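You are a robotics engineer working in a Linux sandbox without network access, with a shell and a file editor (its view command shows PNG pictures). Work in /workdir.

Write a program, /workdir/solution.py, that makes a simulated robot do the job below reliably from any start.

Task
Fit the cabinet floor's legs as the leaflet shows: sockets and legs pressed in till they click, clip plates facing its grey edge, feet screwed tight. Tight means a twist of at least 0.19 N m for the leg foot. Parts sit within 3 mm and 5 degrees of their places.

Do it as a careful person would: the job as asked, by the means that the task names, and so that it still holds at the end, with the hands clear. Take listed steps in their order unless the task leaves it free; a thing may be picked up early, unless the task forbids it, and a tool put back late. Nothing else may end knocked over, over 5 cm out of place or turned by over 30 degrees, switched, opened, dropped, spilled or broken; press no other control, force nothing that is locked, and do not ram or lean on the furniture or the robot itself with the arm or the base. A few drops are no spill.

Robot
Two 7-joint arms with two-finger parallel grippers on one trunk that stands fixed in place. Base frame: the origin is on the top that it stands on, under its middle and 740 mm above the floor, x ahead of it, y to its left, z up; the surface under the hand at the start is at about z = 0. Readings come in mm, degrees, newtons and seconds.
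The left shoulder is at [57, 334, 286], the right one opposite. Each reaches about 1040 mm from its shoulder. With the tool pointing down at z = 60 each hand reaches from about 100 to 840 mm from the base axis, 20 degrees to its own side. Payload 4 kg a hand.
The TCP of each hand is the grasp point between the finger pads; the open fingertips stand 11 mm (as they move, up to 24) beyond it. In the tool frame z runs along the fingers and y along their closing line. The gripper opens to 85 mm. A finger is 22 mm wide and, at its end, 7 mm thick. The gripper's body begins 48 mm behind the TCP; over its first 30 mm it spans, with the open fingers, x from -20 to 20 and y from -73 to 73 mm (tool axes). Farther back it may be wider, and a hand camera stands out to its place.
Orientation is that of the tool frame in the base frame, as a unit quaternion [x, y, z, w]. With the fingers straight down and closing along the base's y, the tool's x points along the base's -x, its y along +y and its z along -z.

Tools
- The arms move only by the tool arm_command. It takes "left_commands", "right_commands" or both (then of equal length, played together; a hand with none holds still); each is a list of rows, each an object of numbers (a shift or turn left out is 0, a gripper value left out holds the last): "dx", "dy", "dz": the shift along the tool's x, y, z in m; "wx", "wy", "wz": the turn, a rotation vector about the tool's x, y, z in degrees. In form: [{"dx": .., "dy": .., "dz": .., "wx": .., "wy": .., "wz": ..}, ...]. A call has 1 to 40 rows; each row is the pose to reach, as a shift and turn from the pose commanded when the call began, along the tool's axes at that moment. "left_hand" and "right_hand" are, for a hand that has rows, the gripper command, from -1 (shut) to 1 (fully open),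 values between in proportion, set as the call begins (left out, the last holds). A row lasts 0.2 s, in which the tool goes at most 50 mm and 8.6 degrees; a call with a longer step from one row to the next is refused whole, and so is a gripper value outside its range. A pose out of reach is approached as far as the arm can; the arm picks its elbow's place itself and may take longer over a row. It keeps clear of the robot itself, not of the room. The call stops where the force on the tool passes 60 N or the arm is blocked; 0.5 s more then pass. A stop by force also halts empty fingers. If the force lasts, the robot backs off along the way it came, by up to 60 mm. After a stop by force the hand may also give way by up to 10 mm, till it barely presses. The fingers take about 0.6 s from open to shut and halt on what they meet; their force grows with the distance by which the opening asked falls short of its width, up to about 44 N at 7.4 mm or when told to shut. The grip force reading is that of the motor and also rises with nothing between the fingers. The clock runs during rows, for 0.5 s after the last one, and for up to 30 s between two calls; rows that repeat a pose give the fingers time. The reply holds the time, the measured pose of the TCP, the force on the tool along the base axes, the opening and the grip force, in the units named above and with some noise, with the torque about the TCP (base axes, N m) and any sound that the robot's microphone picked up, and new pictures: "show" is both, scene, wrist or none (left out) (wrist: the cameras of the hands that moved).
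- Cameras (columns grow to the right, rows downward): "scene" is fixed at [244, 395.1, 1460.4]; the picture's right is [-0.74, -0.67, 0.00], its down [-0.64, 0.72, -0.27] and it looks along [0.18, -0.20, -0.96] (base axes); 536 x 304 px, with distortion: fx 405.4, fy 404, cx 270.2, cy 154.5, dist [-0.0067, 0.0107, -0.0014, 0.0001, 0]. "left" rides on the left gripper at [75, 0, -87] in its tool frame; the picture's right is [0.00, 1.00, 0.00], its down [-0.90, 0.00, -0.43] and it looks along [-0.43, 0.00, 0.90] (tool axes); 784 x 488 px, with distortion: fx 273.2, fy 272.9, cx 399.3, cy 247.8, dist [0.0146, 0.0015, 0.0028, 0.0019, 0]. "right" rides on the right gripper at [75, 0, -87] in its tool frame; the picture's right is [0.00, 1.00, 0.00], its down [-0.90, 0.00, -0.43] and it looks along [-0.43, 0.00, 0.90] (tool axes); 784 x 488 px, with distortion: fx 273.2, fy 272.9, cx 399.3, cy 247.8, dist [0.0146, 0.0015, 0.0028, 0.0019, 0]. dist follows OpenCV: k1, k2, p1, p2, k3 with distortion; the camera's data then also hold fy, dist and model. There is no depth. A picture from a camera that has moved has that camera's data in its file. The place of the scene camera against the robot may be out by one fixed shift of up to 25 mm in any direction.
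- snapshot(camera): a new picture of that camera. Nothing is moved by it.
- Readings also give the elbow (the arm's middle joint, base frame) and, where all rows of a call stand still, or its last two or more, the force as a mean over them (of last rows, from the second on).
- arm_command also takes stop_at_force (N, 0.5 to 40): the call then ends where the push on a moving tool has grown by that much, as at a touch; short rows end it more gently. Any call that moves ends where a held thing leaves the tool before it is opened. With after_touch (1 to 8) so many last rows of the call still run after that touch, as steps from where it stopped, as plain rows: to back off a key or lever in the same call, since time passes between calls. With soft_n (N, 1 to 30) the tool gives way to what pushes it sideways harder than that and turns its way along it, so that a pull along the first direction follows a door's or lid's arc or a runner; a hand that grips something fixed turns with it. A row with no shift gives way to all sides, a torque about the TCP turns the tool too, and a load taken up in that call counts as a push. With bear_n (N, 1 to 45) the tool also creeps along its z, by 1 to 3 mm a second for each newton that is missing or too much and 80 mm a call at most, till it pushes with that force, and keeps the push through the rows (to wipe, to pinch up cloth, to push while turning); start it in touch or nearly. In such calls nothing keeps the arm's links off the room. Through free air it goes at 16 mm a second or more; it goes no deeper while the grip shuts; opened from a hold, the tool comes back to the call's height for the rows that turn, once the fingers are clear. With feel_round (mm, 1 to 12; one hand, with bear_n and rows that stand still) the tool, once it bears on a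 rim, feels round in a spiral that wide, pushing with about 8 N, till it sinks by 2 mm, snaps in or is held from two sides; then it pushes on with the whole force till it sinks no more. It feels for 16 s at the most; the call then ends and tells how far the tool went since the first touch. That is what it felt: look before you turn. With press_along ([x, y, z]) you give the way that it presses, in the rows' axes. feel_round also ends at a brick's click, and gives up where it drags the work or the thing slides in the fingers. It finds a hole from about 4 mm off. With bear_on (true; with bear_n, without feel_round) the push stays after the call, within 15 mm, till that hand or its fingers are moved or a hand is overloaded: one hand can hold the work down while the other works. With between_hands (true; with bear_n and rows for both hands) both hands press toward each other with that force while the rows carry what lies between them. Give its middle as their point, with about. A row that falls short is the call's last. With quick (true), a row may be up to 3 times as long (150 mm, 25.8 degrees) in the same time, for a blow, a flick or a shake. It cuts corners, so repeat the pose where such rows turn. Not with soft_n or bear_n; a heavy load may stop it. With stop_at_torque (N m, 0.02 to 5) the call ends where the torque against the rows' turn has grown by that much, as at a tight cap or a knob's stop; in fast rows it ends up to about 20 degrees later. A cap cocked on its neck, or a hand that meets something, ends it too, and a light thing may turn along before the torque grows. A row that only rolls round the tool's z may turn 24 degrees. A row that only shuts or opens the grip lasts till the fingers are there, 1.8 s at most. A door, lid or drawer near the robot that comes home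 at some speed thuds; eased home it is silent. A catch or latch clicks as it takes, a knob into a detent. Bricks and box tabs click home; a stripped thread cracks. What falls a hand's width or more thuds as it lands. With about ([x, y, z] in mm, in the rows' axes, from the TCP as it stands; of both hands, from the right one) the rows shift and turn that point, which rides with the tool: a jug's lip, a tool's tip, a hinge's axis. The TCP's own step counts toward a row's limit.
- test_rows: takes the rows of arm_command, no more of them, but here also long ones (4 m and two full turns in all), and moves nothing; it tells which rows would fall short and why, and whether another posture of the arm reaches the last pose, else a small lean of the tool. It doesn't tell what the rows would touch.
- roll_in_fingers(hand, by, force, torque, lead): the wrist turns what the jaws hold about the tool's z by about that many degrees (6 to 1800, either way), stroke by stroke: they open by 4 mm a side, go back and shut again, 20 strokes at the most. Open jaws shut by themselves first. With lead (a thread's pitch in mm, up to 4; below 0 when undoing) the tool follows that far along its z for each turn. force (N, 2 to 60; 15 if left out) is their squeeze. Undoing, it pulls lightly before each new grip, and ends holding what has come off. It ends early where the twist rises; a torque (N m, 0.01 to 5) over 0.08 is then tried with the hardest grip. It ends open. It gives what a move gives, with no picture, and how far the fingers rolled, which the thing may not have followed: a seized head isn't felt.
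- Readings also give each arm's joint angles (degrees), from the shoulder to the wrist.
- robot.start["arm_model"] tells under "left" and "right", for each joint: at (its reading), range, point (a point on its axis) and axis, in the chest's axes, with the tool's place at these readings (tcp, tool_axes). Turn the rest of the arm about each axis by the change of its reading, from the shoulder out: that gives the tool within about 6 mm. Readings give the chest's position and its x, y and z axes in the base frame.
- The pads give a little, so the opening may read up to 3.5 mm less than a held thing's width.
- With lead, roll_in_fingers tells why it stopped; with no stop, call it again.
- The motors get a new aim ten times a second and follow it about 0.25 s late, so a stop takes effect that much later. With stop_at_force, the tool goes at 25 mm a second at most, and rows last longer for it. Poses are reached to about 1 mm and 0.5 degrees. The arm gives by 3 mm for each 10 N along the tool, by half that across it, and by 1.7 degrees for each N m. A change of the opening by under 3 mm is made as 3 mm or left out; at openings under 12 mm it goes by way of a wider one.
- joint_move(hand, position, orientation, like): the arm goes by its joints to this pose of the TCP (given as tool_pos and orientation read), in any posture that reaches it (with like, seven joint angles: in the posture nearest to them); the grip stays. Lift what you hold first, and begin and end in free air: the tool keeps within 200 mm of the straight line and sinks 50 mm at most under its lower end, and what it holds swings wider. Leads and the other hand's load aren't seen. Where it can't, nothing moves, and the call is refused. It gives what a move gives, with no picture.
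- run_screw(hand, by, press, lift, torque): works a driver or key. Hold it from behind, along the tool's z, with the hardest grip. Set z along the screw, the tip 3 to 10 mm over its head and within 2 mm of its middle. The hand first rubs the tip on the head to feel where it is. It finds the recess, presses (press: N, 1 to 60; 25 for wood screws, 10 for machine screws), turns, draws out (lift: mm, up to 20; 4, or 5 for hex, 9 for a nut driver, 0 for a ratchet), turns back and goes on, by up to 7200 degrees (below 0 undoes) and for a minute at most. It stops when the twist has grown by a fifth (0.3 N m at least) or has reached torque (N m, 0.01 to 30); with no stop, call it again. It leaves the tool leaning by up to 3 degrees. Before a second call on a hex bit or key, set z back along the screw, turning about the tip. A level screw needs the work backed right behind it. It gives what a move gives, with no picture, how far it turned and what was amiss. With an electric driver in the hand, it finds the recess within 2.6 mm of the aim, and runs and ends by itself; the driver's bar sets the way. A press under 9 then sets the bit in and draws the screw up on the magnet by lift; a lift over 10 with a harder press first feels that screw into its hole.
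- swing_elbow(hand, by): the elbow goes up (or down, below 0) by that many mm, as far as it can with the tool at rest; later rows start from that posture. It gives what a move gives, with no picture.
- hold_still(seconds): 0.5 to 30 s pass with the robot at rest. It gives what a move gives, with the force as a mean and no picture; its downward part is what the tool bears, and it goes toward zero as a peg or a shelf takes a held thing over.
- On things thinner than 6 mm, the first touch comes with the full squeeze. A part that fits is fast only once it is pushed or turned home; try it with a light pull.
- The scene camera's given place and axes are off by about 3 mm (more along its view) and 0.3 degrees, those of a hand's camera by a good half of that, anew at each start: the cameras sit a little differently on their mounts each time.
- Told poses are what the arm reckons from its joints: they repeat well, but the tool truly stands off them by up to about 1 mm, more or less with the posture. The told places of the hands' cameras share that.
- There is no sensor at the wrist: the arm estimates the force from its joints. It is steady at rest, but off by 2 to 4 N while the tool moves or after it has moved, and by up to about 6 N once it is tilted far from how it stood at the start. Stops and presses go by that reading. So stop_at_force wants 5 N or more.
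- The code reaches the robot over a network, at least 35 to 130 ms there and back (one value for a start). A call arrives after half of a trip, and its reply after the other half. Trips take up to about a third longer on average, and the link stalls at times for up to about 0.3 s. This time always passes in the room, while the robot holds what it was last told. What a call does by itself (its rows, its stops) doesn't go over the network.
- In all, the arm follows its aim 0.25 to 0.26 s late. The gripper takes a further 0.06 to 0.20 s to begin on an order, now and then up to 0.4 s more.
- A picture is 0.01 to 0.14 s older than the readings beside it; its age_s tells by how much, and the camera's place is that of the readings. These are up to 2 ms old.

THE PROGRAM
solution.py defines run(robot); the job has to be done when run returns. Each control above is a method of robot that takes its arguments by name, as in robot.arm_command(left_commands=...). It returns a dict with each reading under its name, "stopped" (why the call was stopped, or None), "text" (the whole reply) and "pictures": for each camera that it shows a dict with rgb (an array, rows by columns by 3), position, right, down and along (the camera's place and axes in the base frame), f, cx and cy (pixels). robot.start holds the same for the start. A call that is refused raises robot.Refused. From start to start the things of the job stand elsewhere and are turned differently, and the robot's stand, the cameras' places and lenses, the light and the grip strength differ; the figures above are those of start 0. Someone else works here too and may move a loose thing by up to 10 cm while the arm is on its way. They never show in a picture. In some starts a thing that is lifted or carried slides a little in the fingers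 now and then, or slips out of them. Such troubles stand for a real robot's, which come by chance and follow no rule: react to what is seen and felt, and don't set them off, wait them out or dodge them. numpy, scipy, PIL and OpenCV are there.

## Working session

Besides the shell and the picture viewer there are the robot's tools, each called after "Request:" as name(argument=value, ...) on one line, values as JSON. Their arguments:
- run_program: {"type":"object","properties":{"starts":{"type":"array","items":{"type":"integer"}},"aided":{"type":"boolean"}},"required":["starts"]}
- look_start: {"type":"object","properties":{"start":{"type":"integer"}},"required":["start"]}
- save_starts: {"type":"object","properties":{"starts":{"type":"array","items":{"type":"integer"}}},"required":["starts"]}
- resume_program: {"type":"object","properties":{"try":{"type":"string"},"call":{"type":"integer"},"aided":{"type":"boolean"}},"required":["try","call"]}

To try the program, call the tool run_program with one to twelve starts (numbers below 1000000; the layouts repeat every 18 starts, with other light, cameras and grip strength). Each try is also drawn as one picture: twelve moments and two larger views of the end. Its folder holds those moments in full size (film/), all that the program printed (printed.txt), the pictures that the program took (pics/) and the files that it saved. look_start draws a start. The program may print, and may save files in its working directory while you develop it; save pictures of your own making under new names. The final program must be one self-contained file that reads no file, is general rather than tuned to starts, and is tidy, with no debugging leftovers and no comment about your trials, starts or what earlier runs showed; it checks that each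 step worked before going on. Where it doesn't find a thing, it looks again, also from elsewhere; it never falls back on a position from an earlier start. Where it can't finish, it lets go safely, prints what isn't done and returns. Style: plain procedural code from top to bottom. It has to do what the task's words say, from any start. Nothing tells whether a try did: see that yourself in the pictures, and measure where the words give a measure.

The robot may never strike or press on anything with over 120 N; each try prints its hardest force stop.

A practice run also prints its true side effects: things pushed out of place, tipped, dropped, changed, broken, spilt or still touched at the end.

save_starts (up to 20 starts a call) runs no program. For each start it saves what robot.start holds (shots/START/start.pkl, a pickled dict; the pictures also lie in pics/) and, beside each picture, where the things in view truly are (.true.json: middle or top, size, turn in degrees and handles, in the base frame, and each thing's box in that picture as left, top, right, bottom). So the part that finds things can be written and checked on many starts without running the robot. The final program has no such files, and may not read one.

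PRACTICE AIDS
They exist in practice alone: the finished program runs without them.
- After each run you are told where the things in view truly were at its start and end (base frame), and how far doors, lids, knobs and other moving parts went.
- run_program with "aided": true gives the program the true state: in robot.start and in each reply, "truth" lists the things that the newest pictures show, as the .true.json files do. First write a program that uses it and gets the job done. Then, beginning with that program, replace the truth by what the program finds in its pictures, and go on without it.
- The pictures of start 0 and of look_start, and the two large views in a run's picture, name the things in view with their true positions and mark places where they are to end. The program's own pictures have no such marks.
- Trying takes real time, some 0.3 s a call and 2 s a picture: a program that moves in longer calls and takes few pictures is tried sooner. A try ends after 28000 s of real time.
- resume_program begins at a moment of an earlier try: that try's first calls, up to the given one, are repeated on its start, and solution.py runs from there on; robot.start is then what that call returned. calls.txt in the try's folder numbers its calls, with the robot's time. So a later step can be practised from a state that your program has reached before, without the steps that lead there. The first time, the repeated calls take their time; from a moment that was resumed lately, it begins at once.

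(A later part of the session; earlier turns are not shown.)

```bash
cd /workdir && ls . src dev runs && cat src/a_head.py src/b_geom.py src/c_room.py
```

```text
.:
dev
pics
runs
shots
solution.py
src
start0
tmp

dev:
camu.py
e1.py
e2.py
e3.py
e4.py
e5.py
e6.py
e6b.py
exp_base.py
logwrap.py
mont.py

runs:
002_start1
003_start1
004_start1
005_start1
006_start1
007_start1
008_start1
009_start1
010_start1
011_start1

src:
a_head.py
b_geom.py
c_room.py
d_move.py
"""Fit the cabinet floor's sockets, legs, toe kick clips and feet, in the leaflet's order.

Lengths are in mm, angles in degrees; a pose is a 4 x 4 matrix in the base frame.
A part's own frame has its origin in the middle of its lower face and z along its axis, as it
stands when fitted; a clip's x points to its plate. The board's x points to its grey edge.
"""
import cv2
import numpy as np
from scipy.optimize import least_squares
from scipy.spatial.transform import Rotation

HANDS = ("left", "right")
UP = np.array([0.0, 0.0, 1.0])

# The parts as stacks of cylinders: radius, lower end, upper end.
SHAPES = {
    "socket": [(17.2, 0.0, 9.0), (28.0, 9.0, 13.0), (21.2, 13.0, 36.5)],
    "leg": [(16.0, 0.0, 58.0), (14.0, 58.0, 84.5)],
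    "clip": [(21.0, 0.0, 18.0)],
    "foot": [(20.0, 0.0, 33.0), (27.0, 33.0, 41.0)],
}
BOARD_TOP = 20.0
BOARD_X, BOARD_Y = (-108.0, 120.0), (-185.0, 185.0)
HOLES = np.array([[65.0, -135.0], [65.0, 135.0], [-65.0, -135.0], [-65.0, 135.0]])
LEAFLET_WIDTH, LEAFLET_RISE, LEAFLET_RUN, LEAFLET_DEPTH = 420.0, 265.0, 135.0, 193.0

# The robot as spheres: x, y, z, radius.
HAND_BODY = np.array([
    [0, -20, -72, 24], [0, 20, -72, 24], [0, 0, -112, 40], [0, 0, -145, 40], [0, 0, -185, 40],
    [0, 0, -225, 41], [0, 0, -265, 44], [83, -9, -99, 21], [83, 9, -99, 21], [55, 0, -117, 16],
    [-41, 0, -94, 22], [-41, 0, -110, 22], [62, -27, -152, 22], [62, 27, -152, 22],
    [66, 0, -152, 22]], float)
MAST = np.array([[0, 0, 15, 58], [0, 0, 55, 52], [42, 0, 92, 30], [-60, 0, 95, 40], [-110, 0, 100, 40]]
                + [[-10 - 0.23 * s, 0, 105 + s, 30] for s in range(0, 900, 30)], float)


# ---------------------------------------------------------------- poses

def turn(axis, angle):
    """Poses turned about axis 0, 1 or 2; the angle may be an array."""
    a = np.radians(angle)
    pose = np.tile(np.eye(4), np.shape(a) + (1, 1))
    i, j = (axis + 1) % 3, (axis + 2) % 3
    pose[..., i, i] = pose[..., j, j] = np.cos(a)
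    pose[..., j, i] = np.sin(a)
    pose[..., i, j] = -np.sin(a)
    return pose


def shift(x=0.0, y=0.0, z=0.0):
    pose = np.eye(4)
    pose[:3, 3] = x, y, z
    return pose


def carry(pose, points):
    """Points of a frame, given in the frame outside it; poses may be stacked."""
    return np.asarray(points, float) @ np.swapaxes(pose[..., :3, :3], -1, -2) + (
        pose[..., :3, 3] if np.ndim(points) == 1 else pose[..., None, :3, 3])


def wrap(angle):
    return (angle + 180.0) % 360.0 - 180.0


def heading(vector):
    return np.degrees(np.arctan2(vector[..., 1], vector[..., 0]))


def length(vectors):
    return np.linalg.norm(vectors, axis=-1)


# ---------------------------------------------------------------- the arms' kinematics

def arm_geometry(start, hand):
    """The arm stretched straight up: its links, the senses of its joints and their ranges."""
    model = start["arm_model"][hand]
    pose, points, axes = shift(*start["chest position"]), [], []
    for angle, point, axis in zip(model["at"], model["point"], model["axis"]):
        points.append(carry(pose, point))
        axes.append(pose[:3, :3] @ axis)
        back = np.eye(4)
        back[:3, :3] = Rotation.from_rotvec(-angle * np.array(axis) / length(axis), degrees=True).as_matrix()
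        pose = pose @ shift(*point) @ back @ shift(*-np.array(point))
    points = np.array(points + [carry(pose, model["tcp"])])
    return {"points": points, "sense": np.sign(np.sum(axes, axis=1)), "range": np.array(model["range"], float)}


def arm_frames(arm, joints):
    """For rows of joint angles: the tool's poses and the places of the seven joints."""
    joints = np.atleast_2d(joints) * arm["sense"]
    pose, places = np.tile(shift(*arm["points"][0]), (len(joints), 1, 1)), []
    for i, link in enumerate(np.diff(arm["points"], axis=0)):
        places.append(pose[:, :3, 3])
        pose = pose @ turn(1 if i % 2 else 2, joints[:, i]) @ shift(*link)
    return pose @ turn(2, 180.0), np.stack(places, axis=1)


def arm_joints(arm, poses, swivel, flip):
    """Joint angles for tool poses, given the third joint and the wrist's side; NaN out of reach."""
    p = arm["points"]
    upper, fore, hand = p[3, 2] - p[1, 2], p[5, 2] - p[3, 2], p[7, 2] - p[5, 2]
    inner, outer = p[2, 1] - p[0, 1], p[6, 1] - p[2, 1]
    d = poses[:, :3, 3] - hand * poses[:, :3, 2] - [p[0, 0], p[0, 1], p[1, 2]]
    a3 = np.radians(swivel) + np.zeros(len(poses))
    s3, c3 = np.sin(a3), np.cos(a3)
    rest = (d ** 2).sum(1) - upper ** 2 - fore ** 2 - inner ** 2 - outer ** 2 - 2 * inner * outer * c3
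    with np.errstate(invalid="ignore"):
        a4 = np.arctan2(inner * s3, upper) + np.arccos(rest / (2 * fore * np.hypot(upper, inner * s3)))
        out = fore * np.sin(a4)
        wx, wy, wz = out * c3 - outer * s3, out * s3 + outer * c3 + inner, upper + fore * np.cos(a4)
        a2 = np.arccos(d[:, 2] / np.hypot(wx, wz)) - np.arctan2(wx, wz)
    a1 = np.arctan2(d[:, 1], d[:, 0]) - np.arctan2(wy, wx * np.cos(a2) + wz * np.sin(a2))
    a = np.degrees([a1, a2, a3, a4])
    forearm = turn(2, a[0]) @ turn(1, a[1]) @ turn(2, a[2]) @ turn(1, a[3])
    m = np.swapaxes(forearm, 1, 2) @ poses @ turn(2, 180.0)
    wrist = np.degrees([np.arctan2(flip * m[:, 1, 2], flip * m[:, 0, 2]), flip * np.arccos(np.clip(m[:, 2, 2], -1, 1)),
                        np.arctan2(flip * m[:, 2, 1], -flip * m[:, 2, 0])])
    return wrap(np.vstack([a, wrist]).T * arm["sense"])


def joint_room(arm, joints):
    """How far the nearest joint is from the end of its range (negative out of reach)."""
    room = np.minimum(joints - arm["range"][:, 0], arm["range"][:, 1] - joints).min(-1)
    return np.nan_to_num(room, nan=-1.0)


# ---------------------------------------------------------------- room to move

def finger_tip(gap):
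    """How far the fingertips stand beyond the TCP at this opening."""
    return np.sqrt(57.5 ** 2 - (gap / 2 - 5.7) ** 2) - 33.0


def hand_spheres(gap):
    """The hand in the tool's frame."""
    side, tip = gap / 2, finger_tip(gap)
    finger = [(7.3, 3.7, 3.7, 3.7), (0, 3.7, 3.7, 3.7), (4.5, 7.2, 13, 7.2), (4.5, 7.2, 24, 7.2), (5, 8, 35, 8),
              (7, 18, 47, 8), (7, 27, 52, 7), (12, 7, 46, 8)]
    spheres = [(x, side + y, tip - back, r) for x, y, back, r in finger]
    for share in (0.3, 0.6, 0.95):
        spheres.append((5, side + 27 + share * (36 - side), tip - 52 - share * (46 - 0.25 * (85 - gap) + tip - 11), 9))
        spheres.append((12, side + 7 + share * (6 - side), tip - 46 - share * (tip + 31), 8))
    mirrors = [(x, y, 1, 1) for x in (-1, 1) for y in (-1, 1)]
    return np.vstack([(np.array(spheres)[:, None] * mirrors).reshape(-1, 4), HAND_BODY])


def arm_spheres(places):
    """Upper arm and forearm, from the shoulder to the wrist, for rows of joint places."""
    share = np.linspace(0, 1, 7)[None, :, None]
    upper = places[:, 1:2] + share * (places[:, 3:4] - places[:, 1:2])
    fore = places[:, 3:4] + share[:, 1:] * (places[:, 5:6] - places[:, 3:4])
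    radii = np.array([64, 60, 52, 50, 52, 60, 64, 58, 50, 46, 46, 50, 54.0])
    return np.concatenate([upper, fore], axis=1), radii


def column_spheres(arm):
    return np.array([[*arm["points"][0, :2], z, 52.0 + z / 40] for z in range(15, 260, 30)])


def robot_spheres(cell, hand):
    """An arm with its column and its hand, as it stands."""
    arm = cell["arms"][hand]
    tool, places = arm_frames(arm, joints_now(cell, hand))
    centres, radii = arm_spheres(places)
    own = hand_spheres(cell["now"][hand + "_finger_gap"])
    return np.vstack([column_spheres(arm), np.c_[centres[0], radii], np.c_[carry(tool[0], own[:, :3]), own[:, 3]]])


def cylinders(kind):
    """A part's bulk: x, y, radius, lower and upper end of each cylinder."""
    plate = [(33.0, y, 6.0, 0.0, 18.0) for y in (-15.0, 0.0, 15.0)] if kind == "clip" else []
    return np.array([(0.0, 0.0) + piece for piece in SHAPES[kind]] + plate)


def part_spheres(kind):
    """A part in its own frame, as rings of small spheres round its cylinders' ends and middles."""
    rings = [(x + (r - 4) * np.cos(a), y + (r - 4) * np.sin(a), z, 4.0) for x, y, r, low, high in cylinders(kind)
             for z in np.unique(np.clip(np.linspace(low + 4, high - 4, 1 + int((high - low) / 14)), 4, None))
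             for a in (np.arange(8) * np.pi / 4 if r > 6 else [0.0])]
    return np.array(rings)


def outside(*excess):
    """Distance from a box or a cylinder, given how far a point is beyond each of its sides."""
    excess = np.array(excess)
    return np.sqrt((np.maximum(excess, 0) ** 2).sum(0)) + np.minimum(excess.max(0), 0)


def part_distance(part, points):
    p = carry(np.linalg.inv(part["pose"]), points)
    return np.min([outside(np.hypot(p[..., 0] - x, p[..., 1] - y) - r, np.maximum(low - p[..., 2], p[..., 2] - high))
                   for x, y, r, low, high in cylinders(part["kind"])], axis=0)


def board_distance(cell, points):
    p = carry(np.linalg.inv(cell["board"]), points)
    return outside(np.maximum(BOARD_X[0] - p[..., 0], p[..., 0] - BOARD_X[1]), np.abs(p[..., 1]) - BOARD_Y[1],
                   p[..., 2] - BOARD_TOP)


def leaflet_distance(cell, points):
    """The leaflet stands as a wedge; its frame lies in the middle of its lower edge, x to the front."""
    p = carry(np.linalg.inv(cell["leaflet"]), points)
    face = (p[..., 0] * LEAFLET_RISE + p[..., 2] * LEAFLET_RUN) / np.hypot(LEAFLET_RISE, LEAFLET_RUN)
    section = np.max([face, p[..., 2] - LEAFLET_RISE, -LEAFLET_DEPTH - p[..., 0]], axis=0)
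    return outside(section, np.abs(p[..., 1]) - LEAFLET_WIDTH / 2)


def wall_distance(cell, points):
    """Behind the board, only what the leaflet and the robot itself take up is known to be free."""
    to_board = np.linalg.inv(cell["board"])
    taken = [carry(to_board, arm["points"][0])[0] - 100 for arm in cell["arms"].values()]
    taken.append(carry(to_board @ cell["leaflet"], [-LEAFLET_DEPTH - 20, 0, 0])[0])
    return carry(to_board, points)[..., 0] - min(taken)


def sphere_distance(spheres, points):
    squares = (points ** 2).sum(-1)[..., None] - 2 * points @ spheres[:, :3].T + (spheres[:, :3] ** 2).sum(-1)
    return (np.sqrt(np.maximum(squares, 0)) - spheres[:, 3]).min(-1)


def clearance(cell, hand, joints, spheres, skip=(), floor=0.0):
    """For rows of joint angles, the least room round the arm and the spheres that ride with its tool.

    What is known less well counts as nearer, the level faces of the top and the board as farther.
    """
    arm = cell["arms"][hand]
    tool, places = arm_frames(arm, joints)
    links, link_radii = arm_spheres(places)
    riding, radii = carry(tool, spheres[:, :3]), spheres[:, 3]
    points, sizes = np.concatenate([links[:, 2:], riding], axis=1), np.r_[link_radii[2:], radii]
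    fixed = np.vstack([MAST, robot_spheres(cell, HANDS[hand == "left"])])
    room = np.minimum(sphere_distance(fixed, points) - 10, points[..., 2] - floor + 5)
    if cell["leaflet"] is not None:
        room = np.min([room, leaflet_distance(cell, points) - 8, wall_distance(cell, points),
                       board_distance(cell, points) + 5], axis=0)
    low = points[..., 2] - sizes < 190
    for part in cell["parts"]:
        if not any(part is other for other in skip):
            near = low & (length(points[..., :2] - part["pose"][:2, 3]) < sizes + 150)
            room[near] = np.minimum(room[near], part_distance(part, points[near]))
    own = np.minimum(sphere_distance(column_spheres(arm), riding),
                     (length(riding[:, :, None] - links[:, None, :5]) - link_radii[:5]).min(-1)) - 10
    return np.minimum((room - sizes).min(1), (own - radii).min(1))
```

```bash
cd /workdir && cat src/d_move.py dev/logwrap.py dev/e6.py dev/e6b.py dev/camu.py dev/mont.py
```

```text
# ---------------------------------------------------------------- moving

def send(cell, control, **arguments):
    """Call the robot, and keep its readings and what it heard."""
    reply = getattr(cell["robot"], control)(**arguments)
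    cell["now"].update(reply)
    if reply.get("heard"):
        cell["heard"] += " " + str(reply["heard"])
    return reply


def joints_now(cell, hand):
    return np.array(cell["now"][hand + "_joint angles"], float)


def tool_now(cell, hand):
    pose = shift(*cell["now"][hand + "_tool_pos"])
    pose[:3, :3] = Rotation.from_quat(cell["now"][hand + "_orientation"]).as_matrix()
    return pose


def rows_for(change, step, rest):
    """Rows that make this change of pose in steps of that many mm, then rest."""
    way = np.r_[change[:3, 3] / 1000, Rotation.from_matrix(change[:3, :3]).as_rotvec(degrees=True)]
    count = int(np.clip(np.ceil(max(1000 * length(way[:3]) / step, length(way[3:]) / 8)), 1, 40 - rest))
    return [dict(zip(("dx", "dy", "dz", "wx", "wy", "wz"), (way * min(k / count, 1)).tolist()))
            for k in range(1, count + rest + 1)]


def go_straight(cell, hand, goal, step=30.0, rest=0, **options):
    """Move the tool along a line; tells whether it got there without a stop."""
    rows = rows_for(np.linalg.inv(cell["aim"][hand]) @ goal, step, rest)
    reply = send(cell, "arm_command", **{hand + "_commands": rows}, **options)
    gave_way = reply["stopped"] or "bear_n" in options
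    cell["aim"][hand] = tool_now(cell, hand) if gave_way else goal
    return not reply["stopped"]


def go_exactly(cell, hand, goal, step=30.0):
    """Move the tool along a line in free air, and trim it by its readings."""
    arrived = go_straight(cell, hand, goal, step, rest=1)
    for _ in range(2):
        miss = np.linalg.inv(tool_now(cell, hand)) @ goal
        if not arrived or length(miss[:3, 3]) < 0.7:
            break
        arrived = go_straight(cell, hand, cell["aim"][hand] @ shift(*miss[:3, 3]), rest=1)
    return arrived


def set_gap(cell, hand, gap):
    value = float(np.clip(gap / 42.6 - 1, -1, 1))
    send(cell, "arm_command", **{hand + "_commands": [{}], hand + "_hand": value})
    return cell["now"][hand + "_finger_gap"]


def load_spheres(cell, hand):
    """The hand as it is now, with what it holds."""
    spheres, part = hand_spheres(cell["now"][hand + "_finger_gap"]), cell["held"][hand]
    if part is None:
        return spheres
    own = part_spheres(part["kind"])
    return np.vstack([spheres, np.c_[carry(part["in_hand"], own[:, :3]), own[:, 3]]])


def travel_cost(start, ends):
    return length((ends - start) * [1.5, 1.5, 1.0, 1.0, 0.6, 0.6, 0.3])


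def find_way(cell, hand, goal):
    """Corners of a free way in joint space from where the arm stands to the goal, or None."""
    arm, start, spheres = cell["arms"][hand], joints_now(cell, hand), load_spheres(cell, hand)
    ends = np.array([start, goal])
    end_room = clearance(cell, hand, ends, spheres, floor=50.0)

    def free(a, b):
        steps = np.linspace(a, b, 3 + int(travel_cost(a, b) / 3))
        allowed = (end_room - 3 + 0.5 * np.maximum(travel_cost(ends, steps[:, None]) - 6, 0)).min(1)
        return (clearance(cell, hand, steps, spheres, floor=50.0) >= np.minimum(allowed, 25.0)).all()

    if free(start, goal):
        return [start, goal]
    random = np.random.default_rng(0)
    vias = start + random.uniform(0, 1, (900, 1)) * (goal - start)
    vias += random.normal(0, 1, vias.shape) * [25, 25, 15, 25, 30, 30, 40] * random.uniform(0.2, 1.6, (900, 1))
    vias = vias[joint_room(arm, vias) > 5]
    vias = vias[clearance(cell, hand, vias, spheres, floor=50.0) > 35]
    near_start, near_goal = [], []
    for via in vias[np.argsort(travel_cost(start, vias) + travel_cost(goal, vias))][:250]:
        onward, back = free(start, via), free(via, goal)
        if onward and back:
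            return [start, via, goal]
        near_start += [via] * int(onward)
        near_goal += [via] * int(back)
    for a in near_start[:12]:
        for b in near_goal[:12]:
            if free(a, b):
                return [start, a, b, goal]
    return None


def hops(arm, a, b):
    """Split a line in joint space so that the tool keeps near the chord of each piece."""
    tips = arm_frames(arm, np.linspace(a, b, 9))[0][:, :3, 3]
    bulge, dip = length(tips - np.linspace(tips[0], tips[-1], 9)).max(), tips[[0, -1], 2].min() - tips[:, 2].min()
    if bulge < 90 and dip < 25 and np.abs(b - a).max() < 100:
        return [b]
    return hops(arm, a, (a + b) / 2) + hops(arm, (a + b) / 2, b)


def go_to(cell, hand, goal):
    """Take the arm to these joint angles by a free way; tells whether it got there."""
    arm, way = cell["arms"][hand], find_way(cell, hand, goal)
    if way is None:
        return False
    for joints in [hop for a, b in zip(way, way[1:]) for hop in hops(arm, a, b)]:
        pose = arm_frames(arm, joints)[0][0]
        try:
            reply = send(cell, "joint_move", hand=hand, position=pose[:3, 3].tolist(), like=joints.tolist(),
                         orientation=Rotation.from_matrix(pose[:3, :3]).as_quat().tolist())
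        except cell["robot"].Refused:
            return False
        cell["aim"][hand] = tool_now(cell, hand) if reply["stopped"] else pose
        if reply["stopped"] or length(tool_now(cell, hand)[:3, 3] - pose[:3, 3]) > 10:
            return False
    return True


def postures(cell, hand, poses, swivels=(0, -30, 30)):
    """All postures for stacks of tool poses, each stack being passed along a line.

    Gives the stacks' numbers, the joint angles at their poses and how awkward each posture is.
    """
    arm, found = cell["arms"][hand], []
    for swivel in swivels:
        for flip in (1, -1):
            joints = arm_joints(arm, poses.reshape(-1, 4, 4), swivel, flip).reshape(poses.shape[:2] + (7,))
            room = joint_room(arm, joints).min(1)
            steady = np.abs(joints - joints[:, :1]).max((1, 2)) < 55
            good = np.flatnonzero((room > 5) & steady & (joints[..., 3].min(1) > 20))
            straight_wrist = np.maximum(25 - np.abs(joints[good, :, 5]).min(1), 0)
            found.append((good, joints[good], abs(swivel) + 3 * np.maximum(20 - room[good], 0) + 4 * straight_wrist))
    return [np.concatenate(column) for column in zip(*found)]


def park(cell, hand):
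    """Fold an arm away, high over its own side."""
    arm, now = cell["arms"][hand], joints_now(cell, hand)
    outward = 1 if hand == "left" else -1
    for bearing in (50, 25, 0):
        rest = np.array([outward * bearing, -5, 0, 95, 0, 90, 0]) * arm["sense"]
        rest[6] = np.clip(now[6], -150, 150)
        if np.abs(rest - now).max() < 3:
            return True
        if clearance(cell, hand, rest, load_spheres(cell, hand))[0] > 20 and go_to(cell, hand, rest):
            return True
    return False


import pickle as _pk, time as _tm
class _Log:
    def __init__(s,r):
        s.r=r; s.start=r.start; s.Refused=r.Refused; s.f=open('log.txt','w'); s.n=0; s.t=_tm.time()
    def __getattr__(s,name):
        def call(**kw):
            hand=kw.get('hand') or kw.get('camera') or ('left' if 'left_commands' in kw else 'right')
            short={k:(np.round(v,1).tolist() if k in('position','like') else round(v,2) if isinstance(v,float) else v) for k,v in kw.items() if not k.endswith('commands') and k not in('orientation','hand','camera','position')}
            if name=='arm_command':
                rows=kw[hand+'_commands']; short['n']=len(rows); short['to']=[round(rows[-1].get(k,0)*(1000 if k[0]=='d' else 1),1) for k in('dx','dy','dz','wx','wy','wz')]
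            try: r=getattr(s.r,name)(**kw)
            except s.Refused as e:
                print('   REFUSED',name,hand,short,e,file=s.f,flush=True); raise
            s.n+=1
            if name=='snapshot':
                print(s.n,'snap',hand,file=s.f,flush=True); return r
            if name=='test_rows': return r
            extra=[l for l in r['text'].split('\n') if not l.startswith(('left_','right_','chest','time','left joints','right joints'))]
            print(s.n,'t%.0f'%r['time'],name[:5],hand,short,'->',r[hand+'_tool_pos'],'F',r[hand+'_ft_force'],'Tz',r[hand+'_wrist_torque'][2],'gap',r[hand+'_finger_gap'],'q',np.round(r[hand+'_joint angles']).astype(int).tolist(),[e.replace("the force on the tool changed by as much as was asked; the commanded pose now lies on the row's line, as far along as the tool got",'TOUCH') for e in extra] or '',file=s.f,flush=True)
            return r
        return call
_run=run
def run(robot):
    w=_Log(robot)
    _run(w)
    print('real time %.0f'%(_tm.time()-w.t),file=w.f,flush=True)

def dbg(cell,hand,tag=''):
    r=cell['now']
    extra=[l for l in r['text'].split('\n') if not l.startswith(('left_','right_','chest','time','left joints','right joints'))]
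    print(tag,r['time'],r[hand+'_tool_pos'],'F',r[hand+'_ft_force'],'T',r[hand+'_wrist_torque'],'gap',r[hand+'_finger_gap'],r['stopped'] or '',extra or '')
def tr(cell,near,cam='scene'):
    r=cell['robot'].snapshot(camera=cam)
    for t in r['truth']:
        if np.hypot(t['centre'][0]-near[0],t['centre'][1]-near[1])<40: print('   ',list(t.values()))
def down(p,yaw=0,tilt=0): return shift(*p)@turn(2,yaw)@turn(1,180+tilt)
def reach(cell,hand,poses,skip=()):
    poses=np.array(poses)
    idx,J,c=postures(cell,hand,poses)
    sp=load_spheres(cell,hand)
    room=np.min([clearance(cell,hand,J[:,k],sp,skip) for k in range(J.shape[1])],axis=0)
    c=c+0.3*travel_cost(joints_now(cell,hand),J[:,0])+5*np.maximum(20-room,0)+1000*(room<2)
    k=np.argmin(c); t=cell['now']['time']; q0=joints_now(cell,hand)
    ok=go_to(cell,hand,J[k,0])
    print('reach',ok,idx[k],'room %.0f'%room[k],'dq',np.round(J[k,0]-q0),'err',np.abs(joints_now(cell,hand)-J[k,0]).max().round(1),'dt %.1f'%(cell['now']['time']-t))
    assert ok
    return poses[idx[k]]
def mkcell(robot):
    st=robot.start
    return st
def setup(robot,st0):
    st=robot.start
    cell={'robot':robot,'now':dict(st),'heard':'','arms':{h:arm_geometry(st0,h) for h in HANDS},'held':{h:None for h in HANDS},'parts':[]}
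    cell['aim']={h:tool_now(cell,h) for h in HANDS}
    cell['board']=shift(263,150,0)@turn(2,180); cell['leaflet']=shift(507,66,0)@turn(2,178)
    return cell
def run(robot):
    cell=setup(robot,robot.start); H=[328,15]; A=np.array
    ys=range(0,360,15)
    park(cell,'right')
    P=reach(cell,'left',[[down([428,123,z],y) for z in (120,37.5)] for y in ys])
    go_exactly(cell,'left',P[1]); print(joints_now(cell,'left')); set_gap(cell,'left',0); go_straight(cell,'left',P[0])
    P=reach(cell,'left',[[down(H+[z],y) for z in (120,64,48)] for y in ys])
    go_exactly(cell,'left',P[1]); dbg(cell,'left');print(joints_now(cell,'left'))
    go_straight(cell,'left',shift(0,0,-6)@P[2],1.5,stop_at_force=8); dbg(cell,'left','insert')
    for d in (7,9,11,13,15):
        go_straight(cell,'left',shift(0,0,-d)@P[2],3,rest=2)
        if cell['heard']: break
    go_straight(cell,'left',P[2])
    set_gap(cell,'left',60); dbg(cell,'left','open')
    go_straight(cell,'left',P[0]); dbg(cell,'left','up')
    park(cell,'left')
    L=A([237,-238,16.]); a=A([np.cos(np.radians(17)),np.sin(np.radians(17)),0])
    G=down(L+a*5+[0,0,12],17,45); set_gap(cell,'right',50)
    P=reach(cell,'right',[[shift(0,0,80)@G,G]])
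    go_exactly(cell,'right',P[1]); set_gap(cell,'right',0); go_straight(cell,'right',P[0])
    Lf=shift(*(L-a*42))@turn(2,17)@turn(1,90)
    ih=np.linalg.inv(G)@Lf
    P=reach(cell,'right',[[shift(*H,z)@turn(2,y)@np.linalg.inv(ih) for z in (110,52,22)] for y in ys])
    go_exactly(cell,'right',P[1]); dbg(cell,'right'); tr(cell,H,'right')
    go_straight(cell,'right',shift(0,0,-6)@P[2],1.5,stop_at_force=8); dbg(cell,'right','insert'); tr(cell,H,'right')
    set_gap(cell,'right',50); go_straight(cell,'right',shift(0,0,20)@cell['aim']['right']@shift(0,0,-70));tr(cell,H,'right')
    set_gap(cell,'right',0)
    P=reach(cell,'right',[[down(H+[z],y) for z in (190,138)] for y in ys]);tr(cell,H,'right')
    go_exactly(cell,'right',P[1])
    for z in range(135,110,-2):
        go_straight(cell,'right',shift(0,0,z-138)@P[1],rest=2)
        if cell['now']['right_ft_force'][2]>48: break
    go_straight(cell,'right',P[0]);tr(cell,H,'right'); set_gap(cell,'right',70)
    park(cell,'right')
    C=A([352,455,0.])+7.5*A([np.cos(np.radians(72)),np.sin(np.radians(72)),0])
    P=reach(cell,'left',[[down(C+[0,0,z],y) for z in (110,26)] for y in (72,252)]); tr(cell,C,'left')
    go_exactly(cell,'left',P[1]); set_gap(cell,'left',0); dbg(cell,'left'); tr(cell,C,'left'); go_straight(cell,'left',P[0])
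    P=reach(cell,'left',[[down(H+[z],y) for z in (190,140,70)] for y in ys]);tr(cell,H,'left')
    go_exactly(cell,'left',P[1]);tr(cell,H,'left')
    for z in range(130,55,-6):
        go_straight(cell,'left',shift(0,0,z-140)@P[1],3,rest=2)
        if cell['now']['left_ft_force'][2]>15: break
    tr(cell,H,'left')
    go_straight(cell,'left',tool_now(cell,'left'))
    set_gap(cell,'left',60); go_straight(cell,'left',P[0]);tr(cell,H,'left')
    park(cell,'left')
    F=A([423,-269,0.])
    P=reach(cell,'right',[[down(F+[0,0,z],y) for z in (120,45)] for y in ys]); tr(cell,F,'right')
    go_exactly(cell,'right',P[1]); set_gap(cell,'right',0); dbg(cell,'right'); tr(cell,F,'right'); go_straight(cell,'right',P[0])
    P=reach(cell,'right',[[down(H+[z],y) for z in (210,160,125)] for y in ys]);tr(cell,H,'right')
    go_exactly(cell,'right',P[1]);tr(cell,H,'right')
    reach(cell,'left',[[down([328,170,120],90,70)]]); tr(cell,H,'left')
    go_straight(cell,'right',P[2],1.5,stop_at_force=8); dbg(cell,'right','insert'); tr(cell,H,'left')
import numpy as np, cv2, json
def load(path):
    c=json.load(open(path[:-4]+'.json'))
    for k in('position','right','down','along','dist'): c[k]=np.array(c[k],float)
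    c['rgb']=cv2.imread(path)[...,::-1].copy()
    return c
def proj(c,P):
    P=np.atleast_2d(P)-c['position']
    x=P@c['right'];y=P@c['down'];z=P@c['along'];x=x/z;y=y/z
    k1,k2,p1,p2,k3=c['dist'];r2=x*x+y*y;g=1+k1*r2+k2*r2*r2+k3*r2**3
    return np.c_[c['f']*(x*g+2*p1*x*y+p2*(r2+2*x*x))+c['cx'],c['fy']*(y*g+p1*(r2+2*y*y)+2*p2*x*y)+c['cy']]
def rectify(c,x0,x1,y0,y1,z,s):
    # top view: rows go along -x, cols along -y
    X,Y=np.meshgrid(np.arange(x1,x0,-1/s),np.arange(y1,y0,-1/s),indexing='ij')
    uv=proj(c,np.c_[X.ravel(),Y.ravel(),np.full(X.size,z)]).reshape(X.shape+(2,)).astype(np.float32)
    return cv2.remap(c['rgb'],uv[...,0],uv[...,1],cv2.INTER_CUBIC)
def back(c,uv,z):
    K=np.array([[c['f'],0,c['cx']],[0,c['fy'],c['cy']],[0,0,1]])
    n=cv2.undistortPoints(np.array(uv,float).reshape(-1,1,2),K,c['dist']).reshape(-1,2)
    d=n[:,:1]*c['right']+n[:,1:]*c['down']+c['along']
    return c['position']+d*((z-c['position'][2])/d[:,2:])
import sys,cv2,numpy as np,glob,os
# usage: mont.py out cols scale files...
out=sys.argv[1];cols=int(sys.argv[2]);sc=float(sys.argv[3]);fs=sys.argv[4:]
ims=[]
for f in fs:
    im=cv2.imread(f); im=cv2.resize(im,(int(784*sc),int(488*sc)),interpolation=cv2.INTER_AREA if sc<1 else cv2.INTER_CUBIC)
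    cv2.putText(im,os.path.basename(f)[:-4],(4,16),0,0.5,(0,255,255),1); ims.append(im)
while len(ims)%cols: ims.append(ims[0]*0)
cv2.imwrite(out,np.vstack([np.hstack(ims[i:i+cols]) for i in range(0,len(ims),cols)]))
```

```bash
cd /workdir && cat runs/011_start1/log.txt | cut -c1-260 | sed -n 60,110p; ls runs/011_start1/pics; ls pics start0/pics
```

```text
60 t96 arm_c left {'n': 3, 'to': [0.0, 0.0, -84.0, -0.0, 0.0, 0.0]} -> [354.6, 462.2, 110.2] F [-0.1, -0.8, -2.4] Tz 0.03 gap 42.0 q [-48, 24, -30, 125, 20, 36, 111] 
61 t102 joint left {'like': [49.4, 21.5, 0.0, 102.9, 0.0, 55.5, 115.6]} -> [328.0, 14.7, 189.9] F [0.0, -0.2, -1.1] Tz 0.12 gap 42.0 q [50, 22, 1, 103, -1, 56, 116] 
62 snap left
63 t103 arm_c left {'n': 3, 'to': [-0.0, 0.1, 50.0, -0.0, -0.0, 0.0]} -> [327.5, 15.2, 139.6] F [-1.0, -1.2, -0.4] Tz 0.07 gap 42.0 q [50, 26, 0, 107, 0, 47, 115] 
64 snap left
65 t104 arm_c left {'n': 6, 'to': [0.0, 0.0, 10.0, 0.0, 0.0, -0.0]} -> [328.0, 14.7, 129.8] F [0.5, -1.2, -0.8] Tz 0.12 gap 42.0 q [50, 27, 0, 108, 0, 45, 115] 
66 t106 arm_c left {'n': 5, 'to': [0.0, 0.0, 6.0, 0.0, 0.0, -0.0]} -> [327.9, 15.0, 123.5] F [0.5, -0.8, 0.0] Tz 0.1 gap 42.0 q [50, 28, 0, 108, 0, 44, 115] 
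67 t107 arm_c left {'n': 4, 'to': [0.0, 0.0, 6.0, 0.0, 0.0, -0.0]} -> [328.1, 14.4, 118.1] F [0.2, -0.5, -0.4] Tz 0.02 gap 42.0 q [50, 28, 0, 109, 0, 43, 115] 
68 t109 arm_c left {'n': 4, 'to': [0.0, 0.0, 6.0, 0.0, 0.0, -0.0]} -> [327.6, 15.3, 111.7] F [1.3, -0.9, 0.0] Tz -0.01 gap 42.0 q [50, 29, 0, 109, 0, 42, 115] 
69 t110 arm_c left {'n': 4, 'to': [0.0, 0.0, 6.0, 0.0, 0.0, -0.0]} -> [328.0, 14.8, 106.2] F [1.6, -2.3, 1.0] Tz 0.07 gap 42.0 q [49, 29, 0, 110, 0, 41, 115] 
70 t112 arm_c left {'n': 4, 'to': [0.0, 0.0, 6.0, 0.0, 0.0, -0.0]} -> [328.3, 14.5, 105.1] F [-0.5, 0.0, 9.8] Tz 0.08 gap 42.0 q [50, 30, 0, 110, 0, 41, 115] 
71 t113 arm_c left {'n': 4, 'to': [0.0, 0.0, 6.0, 0.0, 0.0, -0.0]} -> [328.8, 14.4, 101.9] F [-0.9, 1.3, 16.8] Tz 0.11 gap 42.0 q [49, 30, 0, 110, 0, 40, 115] 
72 snap left
73 t114 arm_c left {'n': 1, 'to': [-0.6, -0.8, -7.9, 0.3, -0.3, -0.2]} -> [328.8, 14.5, 101.9] F [0.0, -1.0, 0.3] Tz 0.11 gap 42.0 q [49, 30, 0, 110, 0, 40, 115] 
74 t115 arm_c left {'left_hand': 0.41, 'n': 1, 'to': [0, 0, 0, 0, 0, 0]} -> [328.8, 14.4, 101.8] F [0.1, -1.1, -0.1] Tz 0.09 gap 59.5 q [49, 30, 0, 110, 0, 40, 115] 
75 t116 arm_c left {'n': 3, 'to': [0.1, 0.4, -88.1, -0.3, 0.3, 0.2]} -> [328.2, 15.1, 190.5] F [-0.1, -1.0, -0.7] Tz -0.04 gap 59.5 q [50, 21, 0, 103, 0, 55, 115] 
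76 snap left
77 t119 joint left {'like': [-0.1, 8.2, 0.2, 99.1, 0.0, 72.6, 115.4]} -> [420.5, 330.8, 300.2] F [0.1, -1.0, -1.4] Tz 0.09 gap 59.5 q [2, 8, 2, 99, 0, 73, 116] 
78 t122 joint left {'like': [-50.0, -5.0, 0.0, 95.0, 0.0, 90.0, 115.4]} -> [239.4, 541.5, 395.3] F [0.7, -2.1, -1.5] Tz 0.06 gap 59.5 q [-50, -5, 0, 95, 0, 90, 115] 
79 t126 joint right {'like': [9.3, 23.5, 0.0, 116.9, 0.0, 39.6, -39.3]} -> [423.0, -268.9, 119.7] F [-0.7, -0.9, 1.5] Tz 0.05 gap 70.3 q [10, 24, 0, 117, 0, 40, -39] 
80 snap right
81 t127 arm_c right {'n': 4, 'to': [-0.1, 0.1, 75.0, 0.0, 0.0, 0.0]} -> [422.4, -269.1, 44.8] F [0.7, -0.5, 1.4] Tz -0.01 gap 70.3 q [10, 33, 0, 121, 0, 26, -39] 
82 t128 arm_c right {'right_hand': -1.0, 'n': 1, 'to': [0, 0, 0, 0, 0, 0]} -> [422.5, -269.1, 45.2] F [-0.2, -0.2, 0.6] Tz 0.01 gap 52.8 q [10, 33, 0, 121, 0, 26, -39] 
83 snap right
84 t130 arm_c right {'n': 3, 'to': [0.0, 0.0, -75.0, 0.0, 0.0, 0.0]} -> [423.0, -268.8, 120.9] F [-0.1, -0.1, 0.6] Tz 0.07 gap 52.8 q [10, 23, 1, 117, 0, 40, -39] 
85 t132 joint right {'like': [52.0, 22.8, 0.0, 96.6, 0.0, 60.6, -37.0]} -> [327.8, 15.1, 210.0] F [0.4, -1.7, 0.4] Tz 0.02 gap 52.8 q [51, 23, -1, 96, 1, 61, -38] 
86 snap right
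87 t134 arm_c right {'n': 3, 'to': [-0.1, 0.0, 50.0, -0.0, -0.0, -0.0]} -> [328.0, 15.4, 159.9] F [-0.8, -1.5, 0.6] Tz 0.04 gap 52.8 q [51, 27, -1, 101, 1, 52, -38] 
88 snap right
89 t138 joint left {'like': [-41.4, 17.1, -0.9, 112.1, 51.2, 18.8, 61.9]} -> [431.1, 749.1, 255.4] F [-1.0, 1.0, -0.8] Tz -0.16 gap 59.5 q [-40, 17, 0, 112, 51, 19, 62] 
90 t141 joint left {'like': [-37.3, 28.1, -1.4, 120.7, 76.8, -16.8, 35.1]} -> [542.5, 569.0, 146.3] F [1.1, -0.3, -0.4] Tz -0.16 gap 59.5 q [-37, 28, -1, 121, 75, -17, 37] 
91 t144 joint left {'like': [-33.1, 39.1, -2.0, 129.3, 102.4, -52.4, 8.4]} -> [455.4, 285.7, 114.9] F [0.2, -0.3, 0.4] Tz -0.15 gap 59.5 q [-33, 39, -2, 130, 102, -52, 9] 
92 t145 joint left {'like': [-26.3, 53.2, 0.0, 133.9, 113.7, -67.0, 6.9]} -> [327.5, 170.3, 120.4] F [0.6, -1.7, 0.2] Tz -0.28 gap 59.5 q [-27, 53, -1, 134, 114, -66, 7] 
93 snap left
94 t149 arm_c right {'stop_at_force': 8, 'n': 24, 'to': [0.0, 0.0, 35.0, -0.0, 0.0, -0.0]} -> [328.9, 14.5, 142.1] F [0.2, 0.3, 1.7] Tz -0.06 gap 52.8 q [52, 28, -1, 103, 1, 49, -38] ['stopped in row 16 (right hand): TOUCH']
95 snap left
real time 144
000_left.json
000_left.png
000_right.json
000_right.png
000_scene.json
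000_scene.png
035_right.json
035_right.png
038_right.json
038_right.png
041_right.json
041_right.png
045_right.json
045_right.png
064_right.json
064_right.png
070_left.json
070_left.png
074_left.json
074_left.png
078_left.json
078_left.png
080_left.json
080_left.png
089_left.json
089_left.png
094_left.json
094_left.png
099_right.json
099_right.png
103_right.json
103_right.png
106_right.json
106_right.png
108_right.json
108_right.png
114_left.json
114_left.png
117_left.json
117_left.png
pics:

start0/pics:
000_left.json
000_left.png
000_right.json
000_right.png
000_scene.json
000_scene.png
```

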